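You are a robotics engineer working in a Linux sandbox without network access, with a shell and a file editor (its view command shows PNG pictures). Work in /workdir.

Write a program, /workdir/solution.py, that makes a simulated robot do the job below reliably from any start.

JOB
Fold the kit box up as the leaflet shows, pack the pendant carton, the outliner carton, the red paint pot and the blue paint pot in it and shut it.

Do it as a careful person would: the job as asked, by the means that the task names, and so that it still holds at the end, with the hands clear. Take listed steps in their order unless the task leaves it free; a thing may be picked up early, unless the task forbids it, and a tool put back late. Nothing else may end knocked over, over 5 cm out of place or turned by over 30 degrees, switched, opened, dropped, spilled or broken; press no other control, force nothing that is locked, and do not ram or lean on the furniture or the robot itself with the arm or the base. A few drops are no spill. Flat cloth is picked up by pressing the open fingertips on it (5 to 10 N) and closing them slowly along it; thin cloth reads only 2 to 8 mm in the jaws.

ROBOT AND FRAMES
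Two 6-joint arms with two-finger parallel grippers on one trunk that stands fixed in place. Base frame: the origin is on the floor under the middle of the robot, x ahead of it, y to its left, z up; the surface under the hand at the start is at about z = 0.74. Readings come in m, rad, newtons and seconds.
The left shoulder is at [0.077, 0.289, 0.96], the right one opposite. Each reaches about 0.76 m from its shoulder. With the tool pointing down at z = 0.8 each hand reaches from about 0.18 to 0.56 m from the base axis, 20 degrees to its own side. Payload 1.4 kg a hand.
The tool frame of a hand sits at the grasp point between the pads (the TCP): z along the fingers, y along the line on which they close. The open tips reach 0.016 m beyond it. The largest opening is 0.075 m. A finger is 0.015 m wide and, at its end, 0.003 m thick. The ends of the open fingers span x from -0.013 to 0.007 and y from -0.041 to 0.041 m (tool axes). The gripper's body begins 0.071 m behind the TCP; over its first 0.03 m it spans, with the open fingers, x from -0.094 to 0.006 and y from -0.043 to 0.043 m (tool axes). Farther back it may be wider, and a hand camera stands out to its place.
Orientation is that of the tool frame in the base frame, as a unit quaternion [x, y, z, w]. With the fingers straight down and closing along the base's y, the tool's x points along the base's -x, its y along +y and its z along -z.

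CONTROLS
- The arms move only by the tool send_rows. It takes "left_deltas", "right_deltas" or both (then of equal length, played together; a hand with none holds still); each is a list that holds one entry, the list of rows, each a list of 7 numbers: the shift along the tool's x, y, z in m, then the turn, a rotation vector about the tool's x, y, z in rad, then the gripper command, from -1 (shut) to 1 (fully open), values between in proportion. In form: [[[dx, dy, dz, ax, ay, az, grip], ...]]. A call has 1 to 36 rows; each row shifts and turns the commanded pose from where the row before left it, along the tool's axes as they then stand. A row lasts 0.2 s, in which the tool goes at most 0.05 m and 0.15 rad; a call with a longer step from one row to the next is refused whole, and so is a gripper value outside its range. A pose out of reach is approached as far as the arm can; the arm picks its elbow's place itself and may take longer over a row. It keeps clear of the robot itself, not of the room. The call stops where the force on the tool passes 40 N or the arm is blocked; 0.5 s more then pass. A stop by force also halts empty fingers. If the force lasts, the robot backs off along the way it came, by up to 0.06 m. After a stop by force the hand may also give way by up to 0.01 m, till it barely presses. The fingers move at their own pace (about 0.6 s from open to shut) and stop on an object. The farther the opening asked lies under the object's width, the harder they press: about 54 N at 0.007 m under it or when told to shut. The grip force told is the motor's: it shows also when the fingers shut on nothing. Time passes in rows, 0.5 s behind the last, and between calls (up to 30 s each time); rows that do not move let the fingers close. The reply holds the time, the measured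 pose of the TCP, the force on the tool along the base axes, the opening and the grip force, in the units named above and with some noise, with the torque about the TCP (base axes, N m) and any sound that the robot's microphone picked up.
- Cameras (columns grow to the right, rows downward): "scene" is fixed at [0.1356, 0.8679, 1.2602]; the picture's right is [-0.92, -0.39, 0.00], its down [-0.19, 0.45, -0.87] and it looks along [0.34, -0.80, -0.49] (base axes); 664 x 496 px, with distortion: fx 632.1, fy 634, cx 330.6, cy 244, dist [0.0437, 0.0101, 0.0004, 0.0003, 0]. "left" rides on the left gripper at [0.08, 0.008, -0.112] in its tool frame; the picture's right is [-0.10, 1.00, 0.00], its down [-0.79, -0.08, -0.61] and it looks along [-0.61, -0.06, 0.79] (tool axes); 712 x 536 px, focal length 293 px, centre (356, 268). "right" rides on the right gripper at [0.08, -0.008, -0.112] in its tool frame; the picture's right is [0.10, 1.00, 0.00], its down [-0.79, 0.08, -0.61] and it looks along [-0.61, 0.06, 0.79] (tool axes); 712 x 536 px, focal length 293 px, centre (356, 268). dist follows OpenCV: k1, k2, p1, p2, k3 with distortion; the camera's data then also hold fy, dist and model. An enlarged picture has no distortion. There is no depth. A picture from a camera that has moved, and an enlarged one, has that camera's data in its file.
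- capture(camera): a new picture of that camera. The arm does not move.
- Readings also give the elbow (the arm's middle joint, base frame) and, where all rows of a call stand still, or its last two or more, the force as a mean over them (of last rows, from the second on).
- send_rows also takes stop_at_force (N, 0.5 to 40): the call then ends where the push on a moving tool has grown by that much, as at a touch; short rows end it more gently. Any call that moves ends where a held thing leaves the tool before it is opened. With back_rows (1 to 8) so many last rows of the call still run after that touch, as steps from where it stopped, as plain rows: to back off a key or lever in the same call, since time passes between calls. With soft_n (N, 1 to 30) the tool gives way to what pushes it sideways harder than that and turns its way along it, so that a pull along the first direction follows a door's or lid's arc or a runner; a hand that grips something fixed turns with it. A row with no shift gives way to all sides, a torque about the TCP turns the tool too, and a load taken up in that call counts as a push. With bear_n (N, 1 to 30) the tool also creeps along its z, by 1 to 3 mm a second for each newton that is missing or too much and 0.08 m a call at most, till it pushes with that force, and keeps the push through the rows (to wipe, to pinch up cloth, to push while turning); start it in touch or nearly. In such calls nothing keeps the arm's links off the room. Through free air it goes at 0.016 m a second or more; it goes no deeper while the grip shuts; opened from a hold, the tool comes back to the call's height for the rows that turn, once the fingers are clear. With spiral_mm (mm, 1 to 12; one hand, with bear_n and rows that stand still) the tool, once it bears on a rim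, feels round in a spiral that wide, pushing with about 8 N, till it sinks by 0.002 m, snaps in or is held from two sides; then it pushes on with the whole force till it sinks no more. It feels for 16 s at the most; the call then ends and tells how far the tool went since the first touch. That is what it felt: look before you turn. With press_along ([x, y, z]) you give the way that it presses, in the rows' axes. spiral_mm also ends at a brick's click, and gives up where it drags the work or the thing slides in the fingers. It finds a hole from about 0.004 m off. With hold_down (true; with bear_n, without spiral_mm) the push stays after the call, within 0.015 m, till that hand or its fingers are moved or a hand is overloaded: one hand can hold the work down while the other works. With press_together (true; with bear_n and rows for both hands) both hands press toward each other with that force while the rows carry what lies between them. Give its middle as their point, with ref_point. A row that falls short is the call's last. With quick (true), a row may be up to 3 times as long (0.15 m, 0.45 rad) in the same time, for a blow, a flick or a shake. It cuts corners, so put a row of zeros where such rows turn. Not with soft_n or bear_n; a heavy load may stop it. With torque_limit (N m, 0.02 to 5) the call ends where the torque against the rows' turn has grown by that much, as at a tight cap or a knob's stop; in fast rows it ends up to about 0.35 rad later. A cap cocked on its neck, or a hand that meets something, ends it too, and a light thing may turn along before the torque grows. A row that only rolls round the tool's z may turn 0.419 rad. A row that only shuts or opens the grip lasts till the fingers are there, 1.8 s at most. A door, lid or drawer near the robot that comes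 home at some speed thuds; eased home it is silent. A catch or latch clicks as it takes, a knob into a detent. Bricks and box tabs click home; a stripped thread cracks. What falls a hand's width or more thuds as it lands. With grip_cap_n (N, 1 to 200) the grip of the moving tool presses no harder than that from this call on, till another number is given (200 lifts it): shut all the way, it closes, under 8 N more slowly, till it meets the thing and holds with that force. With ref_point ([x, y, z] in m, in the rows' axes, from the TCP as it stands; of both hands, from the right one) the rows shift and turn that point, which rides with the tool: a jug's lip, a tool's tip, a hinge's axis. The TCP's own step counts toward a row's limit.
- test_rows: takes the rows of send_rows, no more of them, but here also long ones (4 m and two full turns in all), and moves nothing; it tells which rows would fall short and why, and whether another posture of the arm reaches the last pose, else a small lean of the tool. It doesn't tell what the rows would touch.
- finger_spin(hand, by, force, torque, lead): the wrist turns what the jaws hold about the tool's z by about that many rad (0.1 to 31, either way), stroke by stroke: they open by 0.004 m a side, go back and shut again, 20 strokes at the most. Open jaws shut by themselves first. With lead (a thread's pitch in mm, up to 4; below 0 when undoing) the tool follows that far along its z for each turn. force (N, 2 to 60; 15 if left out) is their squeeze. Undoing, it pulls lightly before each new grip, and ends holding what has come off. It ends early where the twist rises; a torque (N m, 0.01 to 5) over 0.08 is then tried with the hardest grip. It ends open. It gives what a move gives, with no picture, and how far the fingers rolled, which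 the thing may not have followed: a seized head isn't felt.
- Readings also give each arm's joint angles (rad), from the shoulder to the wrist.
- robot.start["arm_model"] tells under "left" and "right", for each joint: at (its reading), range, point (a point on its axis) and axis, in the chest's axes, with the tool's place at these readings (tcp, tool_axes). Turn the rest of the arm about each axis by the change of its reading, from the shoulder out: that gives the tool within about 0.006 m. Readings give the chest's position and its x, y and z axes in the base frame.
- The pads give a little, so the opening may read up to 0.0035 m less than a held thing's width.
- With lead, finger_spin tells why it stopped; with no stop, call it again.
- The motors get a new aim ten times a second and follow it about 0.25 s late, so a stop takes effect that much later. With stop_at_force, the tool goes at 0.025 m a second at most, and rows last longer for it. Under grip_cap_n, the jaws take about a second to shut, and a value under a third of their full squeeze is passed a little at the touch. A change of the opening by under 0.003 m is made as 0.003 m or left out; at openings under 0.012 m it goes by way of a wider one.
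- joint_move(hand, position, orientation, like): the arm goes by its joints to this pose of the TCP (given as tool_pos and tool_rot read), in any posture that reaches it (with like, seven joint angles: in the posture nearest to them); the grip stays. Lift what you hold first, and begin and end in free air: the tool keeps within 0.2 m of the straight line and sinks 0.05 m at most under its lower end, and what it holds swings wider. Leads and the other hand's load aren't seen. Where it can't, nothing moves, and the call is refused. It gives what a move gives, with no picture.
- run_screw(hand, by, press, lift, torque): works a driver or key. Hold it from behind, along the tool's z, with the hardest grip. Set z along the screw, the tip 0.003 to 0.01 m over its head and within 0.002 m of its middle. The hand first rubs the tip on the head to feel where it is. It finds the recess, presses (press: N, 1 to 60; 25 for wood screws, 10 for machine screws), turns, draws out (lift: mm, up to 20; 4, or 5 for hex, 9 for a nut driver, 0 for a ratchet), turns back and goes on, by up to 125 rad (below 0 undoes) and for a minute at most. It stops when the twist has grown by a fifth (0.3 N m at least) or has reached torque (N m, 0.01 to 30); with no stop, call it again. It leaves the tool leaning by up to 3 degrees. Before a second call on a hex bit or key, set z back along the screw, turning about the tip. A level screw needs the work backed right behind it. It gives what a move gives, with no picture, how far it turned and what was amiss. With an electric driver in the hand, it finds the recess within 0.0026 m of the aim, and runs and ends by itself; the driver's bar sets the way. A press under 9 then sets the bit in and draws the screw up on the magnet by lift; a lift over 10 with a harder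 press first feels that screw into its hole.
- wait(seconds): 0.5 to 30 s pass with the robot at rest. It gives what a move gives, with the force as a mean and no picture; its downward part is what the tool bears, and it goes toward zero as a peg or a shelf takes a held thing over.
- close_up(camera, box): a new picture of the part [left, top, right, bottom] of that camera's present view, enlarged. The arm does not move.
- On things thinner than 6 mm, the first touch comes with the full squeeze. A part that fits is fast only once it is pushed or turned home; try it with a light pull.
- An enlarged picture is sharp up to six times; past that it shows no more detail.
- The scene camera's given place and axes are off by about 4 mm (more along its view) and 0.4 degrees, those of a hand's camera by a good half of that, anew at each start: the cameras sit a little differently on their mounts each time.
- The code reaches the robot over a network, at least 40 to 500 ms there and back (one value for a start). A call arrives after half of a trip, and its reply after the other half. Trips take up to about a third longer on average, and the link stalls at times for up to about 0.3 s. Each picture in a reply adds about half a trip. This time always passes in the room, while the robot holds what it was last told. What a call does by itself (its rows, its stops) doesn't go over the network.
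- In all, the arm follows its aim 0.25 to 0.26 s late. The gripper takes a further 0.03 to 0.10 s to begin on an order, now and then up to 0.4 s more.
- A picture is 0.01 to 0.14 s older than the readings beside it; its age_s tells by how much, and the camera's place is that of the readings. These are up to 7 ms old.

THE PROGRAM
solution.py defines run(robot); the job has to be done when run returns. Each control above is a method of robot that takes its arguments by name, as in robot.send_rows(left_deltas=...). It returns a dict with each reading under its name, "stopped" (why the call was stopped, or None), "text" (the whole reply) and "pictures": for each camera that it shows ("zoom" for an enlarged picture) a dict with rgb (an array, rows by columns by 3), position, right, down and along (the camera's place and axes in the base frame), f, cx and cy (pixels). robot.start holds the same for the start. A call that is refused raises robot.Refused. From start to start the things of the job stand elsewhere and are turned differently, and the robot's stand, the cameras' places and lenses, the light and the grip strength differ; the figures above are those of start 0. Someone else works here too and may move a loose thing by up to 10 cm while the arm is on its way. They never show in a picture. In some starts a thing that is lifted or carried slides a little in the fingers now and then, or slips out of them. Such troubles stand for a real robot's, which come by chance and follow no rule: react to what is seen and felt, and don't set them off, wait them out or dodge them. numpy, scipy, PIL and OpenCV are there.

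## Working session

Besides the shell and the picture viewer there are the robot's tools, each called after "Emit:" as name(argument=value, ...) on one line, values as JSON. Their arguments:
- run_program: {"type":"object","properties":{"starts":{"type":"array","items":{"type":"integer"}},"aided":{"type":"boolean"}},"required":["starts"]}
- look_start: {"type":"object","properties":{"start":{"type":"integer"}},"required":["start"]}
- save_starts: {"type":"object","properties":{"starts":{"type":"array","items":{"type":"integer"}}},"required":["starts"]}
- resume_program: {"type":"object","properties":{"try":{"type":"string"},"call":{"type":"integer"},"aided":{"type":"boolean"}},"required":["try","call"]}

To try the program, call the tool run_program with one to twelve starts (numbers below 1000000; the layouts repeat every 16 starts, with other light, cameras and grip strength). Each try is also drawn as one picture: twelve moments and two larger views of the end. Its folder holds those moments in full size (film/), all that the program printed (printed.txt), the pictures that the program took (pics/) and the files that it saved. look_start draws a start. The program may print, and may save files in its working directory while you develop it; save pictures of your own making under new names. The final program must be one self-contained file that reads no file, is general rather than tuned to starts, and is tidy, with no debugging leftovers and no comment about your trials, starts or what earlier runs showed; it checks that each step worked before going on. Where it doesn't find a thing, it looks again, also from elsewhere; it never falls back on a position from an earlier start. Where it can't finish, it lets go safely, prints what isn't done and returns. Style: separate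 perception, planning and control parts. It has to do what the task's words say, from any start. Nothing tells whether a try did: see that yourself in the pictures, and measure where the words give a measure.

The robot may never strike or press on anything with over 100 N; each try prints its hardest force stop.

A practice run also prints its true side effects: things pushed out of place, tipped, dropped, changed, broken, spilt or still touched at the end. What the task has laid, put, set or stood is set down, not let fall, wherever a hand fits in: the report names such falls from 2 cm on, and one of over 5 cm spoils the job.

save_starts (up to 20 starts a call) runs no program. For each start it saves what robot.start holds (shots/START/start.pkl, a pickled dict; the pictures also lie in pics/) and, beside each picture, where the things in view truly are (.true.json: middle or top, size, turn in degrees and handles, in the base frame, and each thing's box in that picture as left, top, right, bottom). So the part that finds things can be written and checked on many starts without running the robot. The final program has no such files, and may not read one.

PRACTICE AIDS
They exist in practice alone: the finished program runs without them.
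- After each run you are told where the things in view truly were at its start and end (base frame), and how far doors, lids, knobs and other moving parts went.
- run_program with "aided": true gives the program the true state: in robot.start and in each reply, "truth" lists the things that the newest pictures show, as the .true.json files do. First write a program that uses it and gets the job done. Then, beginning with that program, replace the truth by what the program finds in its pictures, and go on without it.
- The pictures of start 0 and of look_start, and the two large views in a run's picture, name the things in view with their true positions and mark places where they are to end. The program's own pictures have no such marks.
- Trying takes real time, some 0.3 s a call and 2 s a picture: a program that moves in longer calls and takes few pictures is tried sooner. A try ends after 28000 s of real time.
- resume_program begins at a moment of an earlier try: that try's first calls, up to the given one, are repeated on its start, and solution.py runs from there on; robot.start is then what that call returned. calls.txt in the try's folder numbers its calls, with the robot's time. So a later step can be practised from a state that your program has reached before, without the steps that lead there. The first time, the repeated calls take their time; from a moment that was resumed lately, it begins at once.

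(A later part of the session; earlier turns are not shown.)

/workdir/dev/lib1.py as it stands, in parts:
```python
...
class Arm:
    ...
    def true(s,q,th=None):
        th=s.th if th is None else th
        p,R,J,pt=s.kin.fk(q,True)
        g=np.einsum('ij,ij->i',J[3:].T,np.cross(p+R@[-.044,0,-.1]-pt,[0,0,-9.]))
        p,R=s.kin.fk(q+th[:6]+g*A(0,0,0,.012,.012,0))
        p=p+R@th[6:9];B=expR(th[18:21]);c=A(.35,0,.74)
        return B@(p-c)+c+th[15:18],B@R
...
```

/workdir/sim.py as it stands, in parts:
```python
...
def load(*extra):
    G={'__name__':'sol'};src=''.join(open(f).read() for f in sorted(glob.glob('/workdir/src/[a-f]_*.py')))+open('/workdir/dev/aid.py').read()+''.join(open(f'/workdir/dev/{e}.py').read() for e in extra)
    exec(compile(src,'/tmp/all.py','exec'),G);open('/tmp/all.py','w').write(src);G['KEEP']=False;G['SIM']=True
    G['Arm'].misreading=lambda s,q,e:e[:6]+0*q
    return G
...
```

```bash
cd /workdir && cat mk.sh dev/aid.py dev/e15.py dev/e16.py dev/e17.py dev/e18.py dev/e19.py t/t5.py
```

```text
#!/bin/bash
# mk.sh eN [run mark] : build a dev solution.py; with run+mark, embed that state for resume_program
cat src/[a-f]_*.py > solution.py
python3 - $2 $3 >> solution.py <<'P'
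import sys,pickle,base64,glob
print('OLD={};exec(%r,OLD)'%(open('/workdir/dev/kin.py').read()+open('/workdir/dev/model.py').read()))
if len(sys.argv)>1:
    d=glob.glob(f'/workdir/runs/{sys.argv[1]}*')[0];D=pickle.load(open(d+'/data.pkl','rb'));S={**D['marks'][sys.argv[2]],'start':D['start']}
    print("STATE=__import__('pickle').loads(__import__('base64').b64decode(%r))"%base64.b64encode(pickle.dumps(S)))
    print('resume',d.split('/')[-1],'call',S['n'],file=sys.stderr)
P
cat dev/aid.py dev/$1.py >> solution.py
import pickle
np.set_printoptions(precision=1,suppress=True,linewidth=200)
NAMES={'right side':'side+','left side':'side-','right front ear':'front ear+','left front ear':'front ear-','right back ear':'back ear+','left back ear':'back ear-','front wall':'front','wall top':'top','inner wall':'inner','back wall':'back','lid':'lid','right lid wing':'wing+','left lid wing':'wing-','lid flap':'flap'}
SHORT=lambda n:''.join(w[0] for w in n.rstrip('+-').split())+n[-1] if n[-1] in '+-' else n
def note(*a): print(*a)
class Spy:
    "counts calls, keeps truth, pictures and the state for resuming"
    def __init__(s,robot,start=None):
        s.r=robot;s.start=start or robot.start;s.Refused=getattr(robot,'Refused',RuntimeError);s.n=0;s.time=0;s.text='';s.things={};s.ang={};s.shots=[];s.marks={};s.rig=None;s.eat(robot.start);s.log=[]
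    def eat(s,r):
        s.fresh={}
        for t in r.get('truth',[]):
            s.things[t['name']]=t
            if 'now' in t: s.fresh[NAMES[t['name'][8:]]]=t['now']
        s.ang.update(s.fresh)
    def __getattr__(s,k):
        def f(**kw):
            r=getattr(s.r,k)(**kw);s.n+=1;s.time=r.get('time_s',0) or getattr(s,'time',0)
            if r.get('heard'): print('SOUND',k,r['heard'])
            if k in('capture','close_up'):
                s.eat(r);pic=dict(list(r['pictures'].values())[0]);pic['rgb']=cv2.imencode('.png',pic['rgb'])[1] if KEEP else None
                s.shots.append(dict(n=s.n,cam=kw['camera'],pic=pic,truth=r.get('truth'),ang=dict(s.ang),q={h:x.q for h,x in s.rig.hands.items()},errors={h:x.errors for h,x in s.rig.arms.items()}))
            return r
        return f
    def box(s):
        t=s.things['kit box'];return Box(turn(Z,t['yaw']),vec(t['centre'][0]*1e3,t['centre'][1]*1e3,740),{**dict.fromkeys(PANELS,0.),**s.ang})
    def angles(s): return ' '.join(f"{SHORT(n)}={a:.0f}" for n,a in sorted(s.fresh.items()) if abs(a)>1.5)
    def mark(s,name):
        g=s.rig;s.marks[name]=dict(n=s.n,ang=dict(s.ang),things=dict(s.things),room=pickle.dumps(plain(g.room)),hands={h:{**{k:v for k,v in vars(x).items() if k not in('link','arm')},'errors':x.arm.errors} for h,x in g.hands.items()})
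        print('mark',name,s.n,'t=%.0f'%s.time)
    def save(s): pickle.dump(dict(shots=s.shots,marks=s.marks,log=s.log,start={**s.start,'pictures':{c:{k:v for k,v in p.items() if k!='rgb'} for c,p in s.start['pictures'].items()}}),open('data.pkl','wb'))
KEEP=True
def plain(o):
    if hasattr(o,'__dataclass_fields__'): return ('@',type(o).__name__,{k:plain(v) for k,v in vars(o).items()})
    if isinstance(o,dict): return {k:plain(v) for k,v in o.items()}
    return o
def unplain(o):
    if isinstance(o,tuple) and len(o)==3 and isinstance(o[0],str) and o[0]=='@': return globals()[o[1]](**{k:unplain(v) for k,v in o[2].items()})
    if isinstance(o,dict): return {k:unplain(v) for k,v in o.items()}
    return o
def begin(robot):
    global SPY
    S=globals().get('STATE');SPY=Spy(robot,S and S['start']);rig=SPY.rig=Rig(SPY)
    if S:
        SPY.n=S['n'];SPY.ang=S['ang'];SPY.things=S['things'];rig.room=unplain(pickle.loads(S['room']))
        for h,d in S['hands'].items(): rig.arms[h].errors=d.pop('errors');vars(rig.hands[h]).update({k:v for k,v in d.items() if k not in('q','opening','squeeze')})
        rig.link.reply=robot.start
    return rig
def run(robot):
    rig=begin(robot)
    try: main(rig)
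    except Trouble as e: print('TROUBLE',e)
    finally: SPY.save()
def truth(rig,cam='scene'):
    SPY.capture(camera=cam);rig.room.box=SPY.box();return rig.room.box
def zoom(P,half=130):
    cam=SPY.start['pictures']['scene'];d=np.array(P)/1e3-cam['position'];z=d@np.array(cam['along'])
    u=cam['f']*(d@np.array(cam['right']))/z+cam['cx'];v=cam['f']*(d@np.array(cam['down']))/z+cam['cy'];r=half/1e3*cam['f']/z
    u=np.clip(u,r,664-r);v=np.clip(v,r*.75,496-r*.75)
    SPY.close_up(camera='scene',box=[float(x) for x in(u-r,v-r*.747,u+r,v+r*.747)])
VERB=True
def watch(lv,roll):
    if not VERB: return
    h=lv.hand;SPY.capture(camera=h.name);B=SPY.box()
    print(f' r{roll:.0f} w{h.opening:.1f} f{h.squeeze:.1f}',(h.where(lv.lever.tip(h.opening))-lv.foot)@B.R,' '.join('%.0f'%SPY.fresh.get(w,-99) for w in WATCH))
def aided_calibration(rig,hands=HANDS):
    B=rig.room.box=SPY.box()
    for h in rig.hands.values(): rig.park(h)
    for name in hands:
        hand=rig.hands[name];a=hand.arm;sg=1 if name=='left' else -1;c=B.at(0,30,0);obs=[]
        for x,y,z,yaw,lx,ly in[(20,100,110,0,0,10),(100,0,70,40,-15,20),(0,-30,70,70,0,20),(0,0,60,-20,10,0),(50,160,90,30,-10,10)]:
            rig.travel(hand,c+vec(x,sg*y,z),tool_turn(-sg*yaw,lx,sg*ly));pic=SPY.capture(camera=name)['pictures'][name]
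            R=camera_axes(pic)@a.lens_turn.T;q=a.joints(np.array(pic['position'])*1e3-R@a.lens,R);pc,C=a.camera_pose(q)
            Rc,tc,info=OLD['fit_flat'](pic,C.T@B.R,C.T@(B.origin-pc))
            if info['n']<80: continue
            C=B.R@Rc.T;obs.append((q,B.origin-C@tc,C))
            def res(e):
                out=[e/a.ERROR_SPREAD]
                for q,p,C in obs:
                    p1,C1=a.camera_pose(q,e);out+=[p1+C1[:,2]*180-p-C[:,2]*180,log_rot(C1@C.T)/.005]
                return np.concatenate(out)
            for _ in range(2):
                r=res(a.errors);J=np.array([(res(a.errors+e*1e-5)-r)/1e-5 for e in np.eye(12)]).T
                a.errors=a.errors-np.linalg.lstsq(J,r,rcond=None)[0]
        if obs: print(name,len(obs),np.degrees(a.errors[:6]),a.errors[6:9],'rms %.1f'%np.std(res(a.errors)[12:]))
        rig.park(hand)

def show(plan,B):
    f=lambda R:'x%s z%s'%(np.round(B.R.T@R[:,0],1),np.round(B.R.T@R[:,2],1))
    print('plan',plan.hand,'%.2f'%plan.score,f(plan.path[-1].R),'hold',B.local(plan.holder.p),f(plan.holder.R))
def watch_push(pu,goal):
    if not VERB: return
    h=pu.hand;B=pu.rig.room.box;zoom(h.where()-10*Z,110)
    print(' ',B.local(goal.p).round().astype(int),'e',(B.local(h.where())-B.local(goal.p)).round().astype(int),'F',(h.pushing()@B.R).round().astype(int),'sl',(pu.slid()@B.R)[:2].round().astype(int),B.local(SPY.box().origin)[:2].round().astype(int),' '.join(f"{SHORT(n)}={SPY.fresh[n]:.0f}" for n in WATCH if n in SPY.fresh))
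def push(rig,plan,verb=False):
    global VERB
    V=VERB;VERB=V and verb;show(plan,rig.room.box);pu=Pushing(rig,plan);pu.begin();pu.follow(plan.path[1:]);pu.end();VERB=V
    truth(rig);print(SPY.angles());return pu
def lift(rig,name,places,inset,depth,wanted):
    truth(rig)
    lever,score=plan_lever(rig.arms,rig.room,name,places,inset,{42:.6,36:.5,30:.3,25:0},rig.parked_spheres())
    print(name,lever.hand,rig.room.box.local(lever.foot),lever.side,lever.lean,lever.most,'%.2f'%score)
    lv=Levering(rig,lever);a=lv.fold(lambda a:inset+depth*cosd(a),0,wanted);print(a,'foot',rig.room.box.local(lv.foot));truth(rig);print(SPY.angles())
def sides(rig):
    global WATCH
    for name,s in(('side+',1),('side-',-1)):
        WATCH=[name];lift(rig,name,(-50,-25,0,25,50),11,53,32)
        plans=[plan_fold(rig.arms,rig.room,name,53,pl,138,16,[(x*s,y) for y in(60*e,30*e) for x in(-35,0,-55,35)]) for e in(1,-1) for pl in(0,-30*e,-55*e)]
        push(rig,max(plans,key=lambda p:p.score),s>0)
    SPY.mark('sides')
def knee(rig):
    global WATCH
    WATCH=['inner','top','front'];lift(rig,'inner',(0,-12,12),3,49.7,38);SPY.mark('knee')
def ears(rig):
    global WATCH
    for name in('back ear+','back ear-','front ear+','front ear-'):
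        WATCH=[name,'side'+name[-1]];B=truth(rig)
        push(rig,plan_ear(rig.arms,rig.room,name),name=='front ear-')
    SPY.mark('ears')
def front(rig):
    global WATCH
    WATCH=['front','top','inner','front ear+','front ear-','side+','side-'];B=truth(rig)
    push(rig,plan_raise(rig.arms,rig.room),True);SPY.mark('raised')
def roll(rig):
    global WATCH
    WATCH=['front','top','inner','front ear+','front ear-','side+','side-'];B=truth(rig)
    plan=plan_roll(rig.arms,rig.room);show(plan,B)
    pu=Pushing(rig,plan);pu.begin();pu.follow(plan.path[1:]);h=pu.hand;print('w %.1f f %.1f'%(h.opening,h.squeeze))
    h.move(Goal(),grip_cap=200);watch_push(pu,plan.path[-1]);print('w %.1f f %.1f'%(h.opening,h.squeeze))
    pu.end();SPY.mark('pinched');return pu
def main(rig):
    sides(rig);knee(rig);ears(rig);front(rig);roll(rig)
def push(rig,plan,verb=False):
    global VERB
    V=VERB;VERB=V and verb;show(plan,rig.room.box);pu=Pushing(rig,plan);pu.begin();pu.follow(plan.path[1:]);pu.end();VERB=V
    truth(rig);print(SPY.angles());return pu
def lift(rig,name,places,inset,depth,wanted):
    truth(rig)
    lever,score=plan_lever(rig.arms,rig.room,name,places,inset,{42:.6,36:.5,30:.3,25:0},rig.parked_spheres())
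    print(name,lever.hand,rig.room.box.local(lever.foot),lever.side,lever.lean,lever.most,'%.2f'%score)
    lv=Levering(rig,lever);a=lv.fold(lambda a:inset+depth*cosd(a),0,wanted);print(a,'foot',rig.room.box.local(lv.foot));truth(rig);print(SPY.angles())
def sides(rig):
    global WATCH
    for name,s in(('side+',1),('side-',-1)):
        WATCH=[name];lift(rig,name,(-50,-25,0,25,50),11,53,32)
        plans=[plan_fold(rig.arms,rig.room,name,53,pl,138,16,[(x*s,y) for y in(60*e,30*e) for x in(-35,0,-55,35)]) for e in(1,-1) for pl in(0,-30*e,-55*e)]
        push(rig,max(plans,key=lambda p:p.score),s>0)
    SPY.mark('sides')
def knee(rig):
    global WATCH
    WATCH=['inner','top','front'];lift(rig,'inner',(0,-12,12),3,49.7,38);SPY.mark('knee')
def ears(rig):
    global WATCH
    for name in('back ear+','back ear-','front ear+','front ear-'):
        WATCH=[name,'side'+name[-1]];B=truth(rig)
        push(rig,plan_ear(rig.arms,rig.room,name),name=='back ear-')
    SPY.mark('ears')
def front(rig):
    global WATCH
    WATCH=['front','top','inner','front ear+','front ear-','side+','side-'];B=truth(rig)
    push(rig,plan_raise(rig.arms,rig.room),True);SPY.mark('raised')
def roll(rig):
    global WATCH
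    WATCH=['front','top','inner','front ear+','front ear-','side+','side-'];B=truth(rig)
    plan=plan_roll(rig.arms,rig.room);show(plan,B)
    pu=Pushing(rig,plan);pu.begin();pu.follow(plan.path[1:]);h=pu.hand;print('w %.1f f %.1f'%(h.opening,h.squeeze))
    h.move(Goal(),grip_cap=200);watch_push(pu,plan.path[-1]);print('w %.1f f %.1f'%(h.opening,h.squeeze))
    pu.end();SPY.mark('pinched');return pu
def main(rig):
    ears(rig);front(rig);roll(rig)
def st(rig,tag,h):
    B=truth(rig);zoom(B.at(0,-70,70),130);print(tag,'w %.1f f %.1f'%(h.opening,h.squeeze),B.local(h.where()),h.pushing(),'z %.1f'%(SPY.things['kit box']['centre'][2]*1e3-740),SPY.angles());return B
def main(rig):
    R,L=rig.hands['right'],rig.hands['left']
    B=truth(rig);rig.park(L)
    R.force=0*X;R.trim=0*R.trim
    R.move(Goal(R.where(TIP)+vec(38,80,0),tip=TIP,speed=10));B=st(rig,'carried',R);print(B.origin,B.yaw)
    R.move(Goal(B.at(0,-70,35),grip=30,speed=6));B=st(rig,'loose',R)
    rig.travel(L,B.at(0,108,50),B.R@tool_turn(0,0,10));L.touch_down(B.at(0,108,3),24);B=truth(rig)
    T=B.R@tool_turn(0,-15,0)
    R.move(Goal(B.at(-52,-70,25),T,speed=10));R.settle(B.at(-52,-70,25));B=st(rig,'settled',R)
    foot=L.where();L.move(Goal(foot+3*Z),Goal(foot+100*Z))
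    R.move(Goal(R.where()-6*B.R[:,1]-5*Z,grip=0),Goal(),Goal(),Goal(),Goal(),grip_cap=8);B=st(rig,'cap',R)
    p=B.at(56,-75.5,59.5);T=B.R@tool_turn(60,8,6)
    rig.travel(L,p+40*Z,T,TIP);SPY.mark('over');L.touch_down(p,6);st(rig,'6',L)
    for f in(18,24,30,35):
        L.move(Goal(L.where(),force=-f*Z));st(rig,f,L);print(R.opening,R.squeeze)
    L.move(Goal(L.where()+3*Z),Goal(L.where()+60*Z));st(rig,'off',L);rig.park(L)
    for w in (22,50):
        R.move(Goal(grip=w),Goal(),Goal());st(rig,'open %d'%w,R)
    R.move(Goal(R.where()+80*Z));st(rig,'free',R);SPY.mark('latched')
def st(rig,tag,h):
    B=truth(rig);print(tag,'w %.1f f %.1f'%(h.opening,h.squeeze),B.local(h.where()),h.pushing(),SPY.angles());return B
def main(rig):
    R,L=rig.hands['right'],rig.hands['left'];B=truth(rig)
    p=B.at(56,-73,59.5);L.touch_down(p,6);st(rig,'6',L)
    for f in(22,26,30,35):
        L.move(Goal(L.where(),force=-f*Z));r=rig.link.reply;print({k:v for k,v in r.items() if not k.startswith(('left','right','chest','pictures','truth','text'))});st(rig,f,L)
    print(r['text'])
    print(SPY.things['kit box inner wall'],SPY.things['kit box'])
    L.move(Goal(L.where()+3*Z),Goal(L.where()+60*Z));st(rig,'off',L);rig.park(L)
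    R.move(Goal(grip=40),Goal(),Goal(R.where()+90*Z));B=st(rig,'free',R)
    rig.travel(R,B.at(0,-20,50),B.R@tool_turn(-70,0,0));SPY.capture(camera='right');rig.park(R);zoom(B.at(0,-70,20),100);SPY.mark('latched')
def lever(rig,name,places,inset,rolls):
    truth(rig)
    lever,score=plan_lever(rig.arms,rig.room,name,places,inset,rolls,rig.parked_spheres())
    print(name,lever.hand,rig.room.box.local(lever.foot),lever.side,lever.lean,lever.most,'%.2f'%score)
    return Levering(rig,lever)
def onehand(rig,name,places,depth,inset,last,wanted=40):
    global WATCH,VERB
    WATCH=[name];V=VERB;VERB=False
    a=lever(rig,name,places,11,{42:.6,36:.5,30:.3,25:0}).fold(lambda a:11+depth*cosd(a),0,wanted);VERB=V;truth(rig);print(a,SPY.angles())
    lever(rig,name,places,inset,{42:.6,36:.5,30:.3}).push_over(inset+depth*cosd(a),inset,last);truth(rig);print(SPY.angles())
def main(rig):
    onehand(rig,'wing+',(215,230,245),45,33,156)
    onehand(rig,'wing-',(215,230,245),45,33,156);SPY.mark('wings')
    onehand(rig,'flap',(0,-15,15),43,28,135);SPY.mark('flap')
import sys;sys.path.insert(0,'/workdir')
from sim import *
G=load('e19')
sim,out=trial(G,G['main'],mu=.5,pose=(383,112,0),state={'side+':(150,80),'side-':(150,80),'back ear+':(135,68),'back ear-':(135,68)});print(out)
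```

```bash
cd /workdir && cat sim.py; cat dev/model.py; cat t/s1.py
```

```text
"own rough physics model of blank + two soft arms, same API as the robot"
import sys,pickle,glob,os,time,numpy as np,mujoco,cv2
def load(*extra):
    G={'__name__':'sol'};src=''.join(open(f).read() for f in sorted(glob.glob('/workdir/src/[a-f]_*.py')))+open('/workdir/dev/aid.py').read()+''.join(open(f'/workdir/dev/{e}.py').read() for e in extra)
    exec(compile(src,'/tmp/all.py','exec'),G);open('/tmp/all.py','w').write(src);G['KEEP']=False;G['SIM']=True
    G['Arm'].misreading=lambda s,q,e:e[:6]+0*q
    return G
LIM={'side':135,'inner':155,'top':155,'front':160,'back':160,'lid':160}
f3=lambda v:' '.join('%.6f'%x for x in np.ravel(v))
class Sim:
    Refused=RuntimeError
    def __init__(s,G,pose=(367,32,4),state={},mu=.35,muf=.7,mut=.35,seed=0,err=0.,lock=()):
        s.G=G;s.start=pickle.load(open('/workdir/shots/9/start.pkl','rb'));P=G['PANELS'];s.names=[n for n in P if n!='base'];rng=np.random.default_rng(seed);s.lock=list(lock);s.latched=False
        meshes=[];s.polys={}
        def mesh(n,pts): meshes.append(f'<mesh name="{n}" vertex="{f3(np.array(pts)/1e3)}"/>');return n
        def panel(n):
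            p=P[n];o=np.array(p.outline,float);pv=np.array(p.pivot,float)
            if n=='inner': o=o[o[:,1]>-192]
            rel=pv-(np.array(P[p.parent].pivot) if p.parent else 0);area=cv2.contourArea(o.astype(np.float32))*1e-6
            g=f'<geom type="mesh" mesh="{mesh(n,[(*(v-pv),z) for v in o for z in(-1.5,1.5)])}" mass="{area*.5}" friction="{mu}" contype="1" conaffinity="7"/>'+''.join(panel(c) for c in P if P[c].parent==n)
            if not p.parent: return f'<body name="base" pos="{pose[0]/1e3} {pose[1]/1e3} .7415" euler="0 0 {np.radians(pose[2])}"><joint type="free" armature="1e-4"/>{g}</body>'
            return f'<body name="{n}" pos="{f3(rel/1e3)} 0"><joint name="{n}" axis="{f3(p.axis)} 0" range="-.3 {np.radians(LIM.get(n.rstrip("+-"),160))}" armature="1e-4" damping=".004" solreflimit=".004 1" solimplimit=".99 .999 .001"/>{g}</body>'
        box=panel('base');arms='';act='';eq=''
        for sd in(1,-1):
            cs=lambda h,b,t:[(x,sd*y,15.5-h) for x in(6,b) for y in(0,t)]
            mesh(f'f{sd}a',cs(0,-7,3)+cs(25,-28,6));mesh(f'f{sd}b',cs(25,-28,6)+cs(48,-52,14));mesh(f'f{sd}c',cs(48,-52,14)+cs(72,-88,23))
        for h in('left','right'):
            m=np.array([1,-1 if h=='left' else 1,1.]);t='';n=0
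            for j,(pos,ax) in enumerate(zip([(60,-300,960),(20,0,0),(0,0,264),(-60,0,245),(0,0,74),(0,0,0)],[2,1,1,1,0,1])):
                kp=G['STIFFNESS'][j]/1e3;a=f3(np.eye(3)[ax]*m*m[1]);I='<inertial pos="0 0 0" mass=".2" diaginertia="1e-4 1e-4 1e-4"/>'
                give=f'<joint axis="{a}" stiffness="83" damping="1" armature=".002"/>' if j in(3,4) else ''
                t+=f'<body pos="{f3(np.array(pos)*m/1e3)}" gravcomp="1">{I}<joint name="{h}{j}" axis="{a}" armature="{kp*1e-3}" damping="{kp*.08}" frictionloss="{kp*G["DEAD_BAND"][j]*rng.uniform(.8,1.2)}" solimpfriction=".99 .999 .001" solreffriction=".004 1"/>{give}'
                act+=f'<position joint="{h}{j}" kp="{kp}"/>'
            Rz=G['Arm'].ZERO_TURN;pt=(Rz@G['Arm'].TOOL)*m;Rz=Rz*np.outer(m,m);C=f'contype="2" conaffinity="{4|(16 if h=="left" else 8)}" priority="1" friction="{muf}" mass=".02"'.replace('contype="2"',f'contype="{2|(8 if h=="left" else 16)}"')
            t+=f'<body name="{h}" pos="{f3(pt/1e3)}" xyaxes="{f3(Rz[:,0])} {f3(Rz[:,1])}" gravcomp="1"><geom type="box" pos="-.044 0 -.086" size=".05 .043 .015" {C}/><geom type="cylinder" pos="-.044 0 -.14" size=".029 .05" {C}/><geom type="capsule" fromto="0 0 -.12 .08 0 -.118" size=".008" {C}/><geom type="sphere" pos=".086 0 -.114" size=".022" {C}/>'
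            for sd in(1,-1): t+=f'<body gravcomp="1"><joint name="{h}f{sd}" type="slide" axis="0 {sd} 0" range="0 .0375" armature=".5" damping="60"/>'+''.join(f'<geom type="mesh" mesh="f{sd}{k}" {C}/>' for k in'abc')+'</body>'
            arms+=t+'</body>'*7;eq+=f'<joint joint1="{h}f1" joint2="{h}f-1" solref=".004 1" solimp=".99 .999 .001"/>';act+=f'<position joint="{h}f1" kp="30000" forcerange="-108 108"/>'
        eq+='<connect name="latch" body1="inner" body2="base" anchor="0 -.0497 0" active="false" solref=".02 1"/>'
        s.m=M=mujoco.MjModel.from_xml_string(f'''<mujoco><compiler angle="radian"/><option timestep=".001" integrator="implicitfast" cone="elliptic" impratio="10"><flag multiccd="enable"/></option>
<default><geom solref=".004 1" solimp=".98 .995 .001"/></default><asset>{"".join(meshes)}</asset><worldbody><geom type="plane" size="2 2 1" pos="0 0 .74" contype="4" conaffinity="0" friction="{mut}" priority="1"/>{box}{arms}</worldbody><equality>{eq}</equality><actuator>{act}</actuator></mujoco>''')
        s.d=D=mujoco.MjData(M);J=lambda n:M.joint(n).id;s.j=np.array([J(n) for n in s.names]);s.qa=M.jnt_qposadr[s.j];s.da=M.jnt_dofadr[s.j]
        M.eq_data[-1,3:6]=(0,-.0747,.0033);M.dof_solimp[s.da,:2]=.99,.999;M.dof_solref[s.da,0]=.004
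        s.L=np.array([{'side':156,'back ear':48,'front ear':48,'front':155,'top':147,'inner':147,'back':153,'lid':145,'flap':134,'wing':140}[n.rstrip('+-')] for n in s.names])/156*rng.uniform(1-err*.1,1+err*.1,len(s.names))
        s.mx=np.array([float(state.get(n,(0,0))[0]) for n in s.names]);D.qpos[s.qa]=np.radians([state.get(n,(0,0))[1] for n in s.names])
        s.h={}
        for i,h in enumerate(('left','right')):
            a=G['Arm'](h,s.start);qa=M.jnt_qposadr[[J(f'{h}{j}') for j in range(6)]];off=rng.normal(0,1,6)*err*np.array([.004,.003,.003,.005,.005,.005])
            s.h[h]=dict(a=a,qa=qa,c=slice(7*i,7*i+6),g=7*i+6,fa=M.jnt_qposadr[[J(f'{h}f1'),J(f'{h}f-1')]],off=off,cmd=a.start_joints.copy(),grip=.075,cap=54)
            D.qpos[qa]=D.ctrl[7*i:7*i+6]=a.start_joints+off;D.qpos[s.h[h]['fa']]=D.ctrl[7*i+6]=.0375
        s.ang=np.zeros(len(s.names));s.step(.3);s.start={**s.start,**s.reply(),'truth':s.truth()};s.film=[]
    def place(s,rig,h,q,w=0):
        "teleport"
        H=s.h[h];s.d.qpos[H['qa']]=s.d.ctrl[H['c']]=q+H['off'];H['cmd']=q.copy();s.d.qpos[H['fa']]=s.d.ctrl[H['g']]=w/2e3;H['grip']=w/1e3;x=rig.hands[h];x.aim=x.command=q.copy();x.grip=w;rig.link.reply=s.reply()
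    def step(s,T,goal={}):
        M,D=s.m,s.d;n=int(round(T/.01));a={h:D.ctrl[s.h[h]['c']].copy() for h in goal}
        for k in range(n):
            th=s.ang=np.degrees(D.qpos[s.qa]);mx=s.mx=np.maximum(s.mx,th);My=s.L*np.interp(mx,[14,40],[.19,.14]);top=np.maximum(mx,14);rest=np.maximum(.52*top-7,0)
            M.jnt_stiffness[s.j]=.89*My/np.radians(top-rest);M.qpos_spring[s.qa]=np.radians(rest);M.dof_frictionloss[s.da]=.11*My*np.interp(mx,[14,30],[.4,1])
            for h,H in s.h.items():
                if h in goal: D.ctrl[H['c']]=a[h]+(goal[h]+H['off']-a[h])*(k+1)/n
                D.ctrl[H['g']]+=np.clip(H['grip']/2-D.ctrl[H['g']],-6e-4,6e-4);M.actuator_forcerange[H['g']]=-2*H['cap'],108
            mujoco.mj_step(M,D,10)
            if not s.latched and s.gap()<LATCH: s.latched=True;D.eq_active[-1]=1
    def gap(s):
        b,i=s.d.body('base'),s.d.body('inner');return np.linalg.norm(b.xmat.reshape(3,3).T@(i.xpos+i.xmat.reshape(3,3)@(0,-.0497,0)-b.xpos)-(0,-.0747,.0033))*1e3
    def reply(s):
        r=dict(stopped=None,text='',time_s=s.d.time)
        for h,H in s.h.items():
            r[h+'_joint angles']=list(np.insert(s.d.qpos[H['qa']]-H['off'],2,0));r[h+'_opening']=s.d.qpos[H['fa']].sum();r[h+'_gripper_force']=max(-s.d.actuator_force[H['g']]/2,0)
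        return r
    def send_rows(s,grip_cap_n=None,**kw):
        rows={h:kw[h+'_deltas'][0] for h in s.h if h+'_deltas' in kw};was=s.latched
        for k in range(len(list(rows.values())[0])):
            goal={}
            for h in rows:
                H=s.h[h];r=np.array(rows[h][k]);p,R=H['a'].pose(H['cmd']);H['cmd']=goal[h]=H['a'].joints(p+R@r[:3]*1e3,R@s.G['exp_rot'](r[3:6]));H['grip']=(r[6]+1)*.0375
                if grip_cap_n: H['cap']=min(grip_cap_n,54)
            s.step(.2,goal)
        s.step(.4);return {**s.reply(),'heard':'click' if s.latched>was else ''}
    def wait(s,seconds):
        s.step(min(seconds,.5));full=(.6*s.ang+7*.876)/(.52+.48*.1236);s.mx=np.where((full>s.mx)&(s.ang>14),s.mx+(full-s.mx)*(1-np.exp(-(seconds+2)/6)),s.mx);return s.reply()
    def truth(s):
        b=s.d.body('base');R=b.xmat.reshape(3,3);inv={v:k for k,v in s.G['NAMES'].items()}
        return [dict(name='kit box',centre=list(b.xpos),yaw=np.degrees(np.arctan2(R[1,0],R[0,0])))]+[dict(name='kit box '+inv[n],now=a) for n,a in zip(s.names,s.ang)]
    def capture(s,camera,**k): return {**s.reply(),'truth':s.truth(),'pictures':{camera:dict(rgb=None)}}
    def close_up(s,**k):
        s.film.append(s.d.qpos.copy());return s.capture('zoom')
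    def draw(s,frames,view=(70,25),at=(0,-60,40),scale=1.5,cols=4,size=(320,240)):
        M,D=s.m,mujoco.MjData(s.m);ims=[];az,el=np.radians(view);d=np.array([np.cos(az)*np.cos(el),np.sin(az)*np.cos(el),np.sin(el)]);r=np.array([-np.sin(az),np.cos(az),0]);u=np.cross(d,r)
        from scipy.spatial import ConvexHull
        for q in frames:
            D.qpos[:]=q;mujoco.mj_kinematics(M,D);b=D.body('base');Rb=b.xmat.reshape(3,3);im=np.full((size[1],size[0],3),235,np.uint8);zb=np.full(im.shape[:2],-1e9);yy,xx=np.mgrid[:size[1],:size[0]]
            for g in range(M.ngeom):
                if M.geom_type[g]==7: k=M.geom_dataid[g];V=M.mesh_vert[M.mesh_vertadr[k]:][:M.mesh_vertnum[k]]
                elif M.geom_type[g]==6: V=np.array([(x,y,z) for x in(-1,1) for y in(-1,1) for z in(-1,1)])*M.geom_size[g]
                else: continue
                V=((V@D.geom_xmat[g].reshape(3,3).T+D.geom_xpos[g]-b.xpos)@Rb*1e3-at)@np.array([r,-u,d]).T*scale+(size[0]/2,size[1]/2,0);H=ConvexHull(V);card=M.geom_contype[g]==1
                for t,e in zip(H.simplices,H.equations):
                    if e[2]<.02: continue
                    mk=cv2.fillConvexPoly(np.zeros(im.shape[:2],np.uint8),np.int32(V[t,:2]*8),1,8,3)>0;z=-(e[0]*xx+e[1]*yy+e[3])/e[2];mk&=np.minimum(z,V[t,2].max())>zb;zb[mk]=np.minimum(z,V[t,2].max())[mk]
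                    im[mk]=np.array((90+g*37%60,160+g*53%50,230) if card else(150,150,150))*(.55+.45*abs(e[:3]@(.4,-.6,.7)))
            ims.append(im)
        ims+=[ims[0]*0]*(-len(ims)%cols);cv2.imwrite('/tmp/m.png',np.vstack([np.hstack(ims[i:i+cols]) for i in range(0,len(ims),cols)]))
LATCH=2.5
def trial(G,fn,quiet=False,**kw):
    sim=Sim(G,**kw);rig=G['begin'](sim);G['VERB']=not quiet;rig.room.box=G['SPY'].box()
    for h in rig.hands.values(): sim.place(rig,h.name,rig.parking(h))
    try: out=fn(rig)
    except G['Trouble'] as e: out='TROUBLE %s'%e
    return sim,out
TRAY={**{n+s:(135,a) for s in'+-' for n,a in(('side',67),('back ear',68),('front ear',68))}}
import numpy as np, cv2
THICK=3.0
def mirror(poly): return [(-x,y) for x,y in poly[::-1]]
def sym(half): return half+mirror(half)
def make_panels():
    P={'base':(None,(0,0),(1,0),sym([(76.5,-81.5),(76.5,81.5)])),
       'front':('base',(0,-81.5),(-1,0),sym([(77.5,-134.5),(77.5,-81.5)])),
       'top':('front',(0,-134.5),(-1,0),sym([(73.5,-141.3),(73.5,-134.5)])),
       'inner':('top',(0,-141.3),(-1,0),sym([(24,-191),(25.5,-194),(58,-194),(59.5,-191),(70.5,-191),(73.5,-141.3)])),
       'back':('base',(0,81.5),(1,0),sym([(76.5,81.5),(76.5,134.5)])),
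       'lid':('back',(0,134.5),(1,0),sym([(72.3,134.5),(72.3,288)])),
       'flap':('lid',(0,288),(1,0),sym([(67,288),(56,331)]))}
    ear=[(79.7,78.2),(127.7,78.2),(127.7,119),(118,137),(79.7,137)]
    for s,k in((1,'+'),(-1,'-')):
        m=(lambda p:p) if s>0 else mirror
        P['side'+k]=('base',(76.5*s,0),(0,-s),m([(76.5,-78.2),(129.5,-78.2),(129.5,78.2),(76.5,78.2)]))
        P['bear'+k]=('side'+k,(0,78.2),(1,0),m(ear))
        P['fear'+k]=('side'+k,(0,-78.2),(-1,0),m([(x,-y) for x,y in ear[::-1]]))
        P['wing'+k]=('lid',(72*s,0),(0,-s),m([(72,138.5),(81,140),(90,146),(99,156),(108,170),(117,189),(117,262),(72,279)]))
    return P
PANELS=make_panels()
def frames(ang):
    "flat coordinates (mm, z from the card's mid-plane) -> box frame (mm, z from the table)"
    T={}
    for n,(par,piv,ax,poly) in PANELS.items():
        if par is None: T[n]=(np.eye(3),np.array([0,0,THICK/2]));continue
        R=rodr(np.array([*ax,0.]),np.radians(ang.get(n,0)));p=np.array([*piv,0.]);Rp,tp=T[par]
        T[n]=(Rp@R,Rp@(p-R@p)+tp)
    return T
def inside(poly,x,y):
    poly=np.asarray(poly,float);a=poly;b=np.roll(poly,-1,0)
    x=x[:,None];y=y[:,None]
    with np.errstate(divide='ignore',invalid='ignore'):
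        c=((a[:,1]>y)!=(b[:,1]>y))&(x<(b[:,0]-a[:,0])*(y-a[:,1])/(b[:,1]-a[:,1])+a[:,0])
    return c.sum(1)%2==1
def outline_samples(step=4.):
    P=[];N=[];W=[]
    for n,(_,_,_,poly) in PANELS.items():
        a=np.array(poly,float);b=np.roll(a,-1,0)
        for p,q in zip(a,b):
            L=np.linalg.norm(q-p);k=int(L/step)
            if k<1: continue
            t=(q-p)/L
            for u in (np.arange(k)+.5)/k: P.append(p+(q-p)*u);N.append([t[1],-t[0]]);W.append(n)
    P=np.array(P);N=np.array(N);W=np.array(W);keep=np.ones(len(P),bool)
    for d in(1.5,4,7):
        Q=P+d*N
        for n,v in PANELS.items(): keep&=~inside(v[3],Q[:,0],Q[:,1])
    return P[keep],N[keep],W[keep]
OUT=outline_samples()
def cardness(rgb):
    f=cv2.GaussianBlur(rgb.astype(np.float32),(0,0),0.8)
    r,g,b=f[...,0],f[...,1],f[...,2]
    return (r-b)/(r+b+12),f.mean(-1)
def sample(im,uv):
    return cv2.remap(im,uv[...,0].astype(np.float32),uv[...,1].astype(np.float32),cv2.INTER_LINEAR,borderValue=np.nan)
def fit_flat(pic,Rc,tc,verbose=False):
    "Rc,tc: box mm -> camera"
    c,lum=cardness(pic['rgb']);f=pic['f'];cc=np.array([pic['cx'],pic['cy']])
    P,N,_=OUT;R0,t0=Rc,tc;x=np.zeros(6)
    def pr(X): return X[:,:2]/X[:,2:]*f+cc
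    for rad in(40,30,20,14,10,6,4,3,3):
        eye=-Rc.T@tc;z=np.where(((eye[:2]-P)*N).sum(1)>0,0.3,3.)
        X=np.c_[P,z]@Rc.T+tc;ok=X[:,2]>30;X=X[ok]
        T=np.c_[-N[:,1],N[:,0],0*z][ok]@Rc.T;uv=pr(X);t=pr(X+T)-uv;t/=np.linalg.norm(t,axis=1)[:,None]
        n=np.c_[-t[:,1],t[:,0]];n*=np.sign(((pr(X+np.c_[N,0*z][ok]@Rc.T)-uv)*n).sum(1))[:,None]
        s=np.arange(-rad-3,rad+3.1,0.5);U=uv[:,None]+s[None,:,None]*n[:,None]
        C=sample(c,U);Lm=sample(lum,U)
        G=np.nan_to_num(C[:,:-6]-C[:,6:],nan=-1)
        good=(C[:,:-6]>0.08)&(np.nan_to_num(Lm[:,6:])>0.5*np.nanmedian(lum[c>0.15]))
        G=np.where(good,G,0);ss=s[3:-3]
        j=np.argmax(G*np.exp(-0.5*(ss/rad)**2),1);i=np.arange(len(j));g=G[i,j]
        jj=np.clip(j[:,None]+np.arange(-3,4),0,len(ss)-1);ww=np.maximum(G[i[:,None],jj]-0.5*g[:,None],0)+1e-9
        d=(ss[jj]*ww).sum(1)/ww.sum(1);m=g>0.1
        X=X[m];n=n[m];d=d[m]
        a=np.c_[n*f/X[:,2:],-(n*X[:,:2]).sum(1)*f/X[:,2]**2]
        J=np.c_[np.cross(X,a),a];w=np.ones(len(d));dx=np.zeros(6)
        pw=np.array([1/.05]*3+[1/10.]*3)**2*(max(rad/3,1))**2*3
        for _ in range(6):
            w=1/(1+((d-J@dx)/(rad/5))**2)
            H=J.T@(J*w[:,None])+np.diag(pw);dx=np.linalg.solve(H,J.T@(w*d)-pw*x)
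        x+=dx;dR=Rot.from_rotvec(dx[:3]).as_matrix();Rc=dR@Rc;tc=dR@tc+dx[3:]
    r=d-J@dx
    return Rc,tc,dict(n=int((np.abs(r)<1).sum()),tot=len(r),rms=np.sqrt((w*r*r).sum()/w.sum()),H=H,X=(X-(tc-dx[3:]))@Rc,uv=pr(X)+n*d[:,None],nrm=n,w=w)
def draw(pic,Rc,tc,ang={}):
    im=pic['rgb'].copy()
    for n,(R,t) in frames(ang).items():
        X=(np.c_[PANELS[n][3],np.full(len(PANELS[n][3]),1.5)]@R.T+t)@Rc.T+tc
        for a,b in zip(X,np.roll(X,-1,0)):
            if min(a[2],b[2])>20:
                u,v=[tuple(((p[:2]/p[2]*pic['f']+[pic['cx'],pic['cy']])*16).astype(int).tolist()) for p in(a,b)]
                cv2.line(im,u,v,(0,255,0),1,cv2.LINE_AA,4)
    return im
import sys;sys.path.insert(0,'/workdir')
from sim import *
from multiprocessing import Pool
G=load();globals().update({k:v for k,v in G.items() if k[0]!='_' and k not in('load','run')})
st=pickle.load(open('/workdir/shots/9/start.pkl','rb'));A={h:Arm(h,st) for h in HANDS}
def box(x,y,yaw,ang): return Box(turn(Z,yaw),vec(x,y,740)).folded(ang)
def f(c):
    name,x,y,yaw=c
    return plan_ear(A,Room(box(x,y,yaw,{'side+':78,'side-':78,'inner':46})),name).score
def desc(R):
    z=-R[:,2];L=exp_rot(np.cross(Z,z)/max(np.linalg.norm(np.cross(Z,z)),1e-9)*np.arccos(np.clip(z[2],-1,1)));Y0=L.T@R@DOWN.T
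    return '(%.0f %.0f,%.0f)'%(np.degrees(np.arctan2(Y0[1,0],Y0[0,0])),*np.degrees(np.arcsin(z[:2])))
if __name__=='__main__':
  for x in (360,400):
    for name in('front ear-','front ear+','back ear-','back ear+'):
        t=time.time();B=box(x,37,0,{'side+':78,'side-':78,'inner':46});p=plan_ear(A,Room(B),name)
        print(x,name,p.hand,'%.2f'%p.score,'%.1fs'%(time.time()-t),*[desc(g.R) for g in p.path],'hold',B.local(p.holder.p),desc(p.holder.R))
```

View /workdir/start0/pics/000_scene.png

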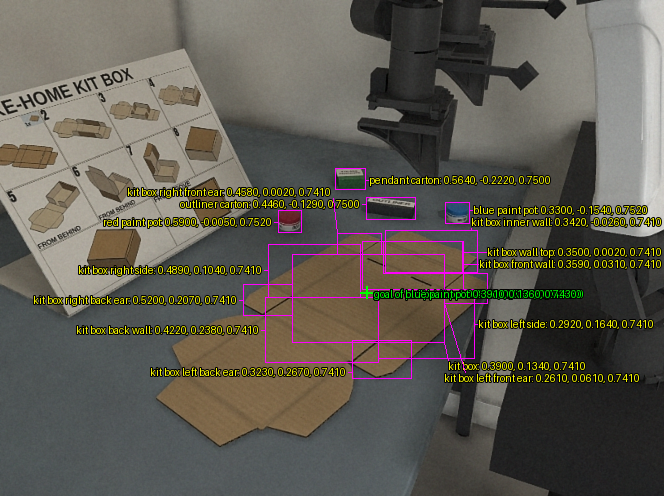

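```bash
cd /workdir && ls runs/039_start9 runs/039_start9/film runs/039_start9/pics | head -50; cat runs/039_start9/printed.txt | tail -20; cat v.sh mont.py
```

```text
runs/039_start9:
calls.txt
data.pkl
film
film.png
pics
printed.txt
solution.py

runs/039_start9/film:
00_634s.png
01_672s.png
02_672s.png
03_680s.png
04_682s.png
05_683s.png
06_683s.png
07_684s.png
08_685s.png
09_689s.png
10_698s.png
11_709s.png

runs/039_start9/pics:
444_scene.json
444_scene.png
451_scene.json
451_scene.png
453_scene.json
453_scene.png
455_scene.json
455_scene.png
457_scene.json
457_scene.png
459_scene.json
459_scene.png
461_scene.json
461_scene.png
464_scene.json
464_scene.png
466_right.json
466_right.png
468_zoom.json
468_zoom.png
left_opening: 0.0
left_gripper_force: 38.9
left_joint angles: [0.456, 0.908, 0.0, 1.262, 1.03, 1.414, 1.555]
left_elbow: [0.2652, 0.2001, 1.123]
left hand out of reach, approached as far as the arm can: row 2 (row 2: the arm would meet the other arm; short by 0.007 m and 0.017 rad)
right_tool_pos: [0.328, 0.0325, 0.7877]
right_tool_rot: [0.004, 0.992, -0.003, 0.123]
right_contact_force: [-0.5, -1.4, 2.7]
right_wrist_torque: [-0.14, 0.04, 0.0]
right_opening: 0.0093
right_gripper_force: 9.0
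right_joint angles: [0.89, 0.738, 0.0, 1.58, 0.672, 1.766, 0.883]
right_elbow: [0.184, -0.1459, 1.1552]
left joints allow a turn about the tool's z of: [0.349, 0.0]
chest position: [-0.0006, -0.0, 0.9601]
chest axes: [[1.0, 0.0, 0.0005], [0.0, 1.0, 0.0], [-0.0005, 0.0, 1.0]]
{'name': 'kit box inner wall', 'centre': [0.383, 0.037, 0.769], 'handles': [[0.383, 0.036, 0.751]], 'moves': 'turns', 'axis': [-1.0, -0.01, 0.0], 'pivot': [0.383, 0.037, 0.796], 'now': 99.8, 'shut_open': [90.0, 0.0]} {'name': 'kit box', 'centre': [0.383, 0.112, 0.742], 'size': [0.153, 0.163, 0.003], 'yaw': 0.0, 'tilt': 0, 'foot_top_z': [0.74, 0.743]}
off w 0.0 f 38.6 [ 49.2 -76.2 108.6] [-0.2 -0.2 -1.5] be+=66 be-=71 front=90 fe+=90 fe-=90 inner=100 s+=89 s-=89 top=81
free w 40.3 f 0.1 [-49.8 -77.5 125.7] [ 0.2 -0.  -1.3] be+=66 be-=71 front=90 fe+=90 fe-=90 inner=100 s+=89 s-=89 top=79
mark latched 419 t=709
#!/bin/bash
# v.sh cols width first [count] : montage of the newest run's pictures
d=${RUN:-$(ls -d runs/* | tail -1)}
python3 mont.py $1 $2 $(ls $d/pics/*${PAT}*.png | tail -n +$3 | head -n ${4:-99})
import sys,glob
from PIL import Image, ImageDraw
def mont(files,cols,w,out='/tmp/m.png'):
    ims=[Image.open(f).convert('RGB') for f in files]
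    h=int(w*0.75)
    rows=(len(ims)+cols-1)//cols
    M=Image.new('RGB',(w*cols,h*rows))
    for i,im in enumerate(ims):
        im=im.resize((w,h),Image.LANCZOS)
        ImageDraw.Draw(im).text((3,3),'/'.join(files[i].split('/')[-1:]),fill=(255,255,0))
        M.paste(im,((i%cols)*w,(i//cols)*h))
    M.save(out)
if __name__=='__main__':
    mont(sys.argv[3:],int(sys.argv[1]),int(sys.argv[2]))
```

```bash
cd /workdir && python3 - <<'P'
import json,glob
seen={}
for f in glob.glob('shots/*/pics/*.true.json'):
    d=json.load(open(f))
    for t in (d if isinstance(d,list) else d.get('things',d.get('truth',[]))):
        seen.setdefault(t['name'],t)
for k,v in seen.items(): print({a:b for a,b in v.items() if a not in('box','handles')})
P
ls runs/001*/pics runs/002*/pics | head -40; python3 mont.py 2 660 runs/039_start9/pics/466_right.png runs/039_start9/pics/468_zoom.png runs/039_start9/pics/464_scene.png runs/039_start9/film/11_709s.png
```

```text
{'name': 'kit box', 'centre': [0.476, 0.111, 0.741], 'size': [0.153, 0.163, 0.003], 'yaw': 11.0, 'tilt': 0, 'foot_top_z': [0.74, 0.743]}
{'name': 'pendant carton', 'centre': [0.465, -0.229, 0.75], 'size': [0.052, 0.052, 0.02], 'yaw': 135.0, 'tilt': 0, 'foot_top_z': [0.74, 0.76]}
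{'name': 'kit box inside', 'top': [0.475, 0.112, 0.743], 'size': [0.126, 0.126], 'yaw': 11.0}
{'name': 'outliner carton', 'centre': [0.503, -0.137, 0.75], 'size': [0.085, 0.028, 0.02], 'yaw': 15.0, 'tilt': 0, 'foot_top_z': [0.74, 0.76]}
{'name': 'red paint pot', 'centre': [0.488, -0.309, 0.752], 'size': [0.039, 0.039, 0.024], 'yaw': -92.0, 'tilt': 0, 'foot_top_z': [0.74, 0.764]}
{'name': 'blue paint pot', 'centre': [0.64, -0.234, 0.752], 'size': [0.039, 0.039, 0.024], 'yaw': -90.0, 'tilt': 0, 'foot_top_z': [0.74, 0.764]}
{'name': 'kit box left side', 'centre': [0.374, 0.092, 0.741], 'moves': 'turns', 'axis': [-0.19, 0.98, 0.0], 'pivot': [0.4, 0.097, 0.741], 'now': -0.0, 'shut_open': [90.0, 0.0]}
{'name': 'kit box left front ear', 'centre': [0.394, -0.014, 0.741], 'moves': 'turns', 'axis': [-0.98, -0.19, 0.0], 'pivot': [0.388, 0.015, 0.741], 'now': -0.0, 'shut_open': [90.0, 0.0]}
{'name': 'kit box left back ear', 'centre': [0.354, 0.197, 0.741], 'moves': 'turns', 'axis': [0.98, 0.19, 0.0], 'pivot': [0.359, 0.168, 0.741], 'now': 0.0, 'shut_open': [90.0, 0.0]}
{'name': 'kit box front wall', 'centre': [0.496, 0.004, 0.741], 'moves': 'turns', 'axis': [-0.98, -0.19, 0.0], 'pivot': [0.491, 0.031, 0.741], 'now': -0.0, 'shut_open': [90.0, 0.0]}
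{'name': 'kit box wall top', 'centre': [0.501, -0.025, 0.741], 'moves': 'turns', 'axis': [-0.98, -0.19, 0.0], 'pivot': [0.501, -0.021, 0.741], 'now': -0.0, 'shut_open': [90.0, 0.0]}
{'name': 'kit box inner wall', 'centre': [0.507, -0.054, 0.741], 'moves': 'turns', 'axis': [-0.98, -0.19, 0.0], 'pivot': [0.502, -0.028, 0.741], 'now': -0.0, 'shut_open': [90.0, 0.0]}
{'name': 'kit box back wall', 'centre': [0.455, 0.217, 0.741], 'moves': 'turns', 'axis': [0.98, 0.19, 0.0], 'pivot': [0.46, 0.191, 0.741], 'now': -0.0, 'shut_open': [90.0, 0.0]}
{'name': 'kit box left lid wing', 'centre': [0.345, 0.304, 0.741], 'moves': 'turns', 'axis': [-0.19, 0.98, 0.0], 'pivot': [0.365, 0.305, 0.741], 'now': 0.0, 'shut_open': [90.0, 0.0]}
{'name': 'kit box right side', 'centre': [0.577, 0.13, 0.741], 'moves': 'turns', 'axis': [0.19, -0.98, 0.0], 'pivot': [0.551, 0.125, 0.741], 'now': -0.0, 'shut_open': [90.0, 0.0]}
{'name': 'kit box lid', 'centre': [0.436, 0.318, 0.741], 'moves': 'turns', 'axis': [0.98, 0.19, 0.0], 'pivot': [0.45, 0.243, 0.741], 'now': 0.0, 'shut_open': [90.0, 0.0]}
{'name': 'kit box right back ear', 'centre': [0.308, 0.007, 0.741], 'moves': 'turns', 'axis': [-0.96, 0.28, 0.0], 'pivot': [0.315, 0.035, 0.741], 'now': 0.0, 'shut_open': [90.0, 0.0]}
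{'name': 'kit box right lid wing', 'centre': [0.288, -0.099, 0.741], 'moves': 'turns', 'axis': [0.28, 0.96, 0.0], 'pivot': [0.309, -0.101, 0.741], 'now': 0.0, 'shut_open': [90.0, 0.0]}
{'name': 'kit box lid flap', 'centre': [0.351, -0.216, 0.741], 'moves': 'turns', 'axis': [-0.96, 0.28, 0.0], 'pivot': [0.357, -0.195, 0.741], 'now': 0.0, 'shut_open': [90.0, 0.0]}
{'name': 'kit box right front ear', 'centre': [0.367, 0.214, 0.741], 'moves': 'turns', 'axis': [0.96, -0.28, 0.0], 'pivot': [0.358, 0.186, 0.741], 'now': -0.0, 'shut_open': [90.0, 0.0]}
runs/002_start1/pics:
000_left.json
000_left.png
000_right.json
000_right.png
000_scene.json
000_scene.png
001_zoom.json
001_zoom.png
002_zoom.json
002_zoom.png
003_zoom.json
003_zoom.png
004_zoom.json
004_zoom.png
005_zoom.json
005_zoom.png
006_zoom.json
006_zoom.pngls: cannot access 'runs/001*/pics': No such file or directory
```

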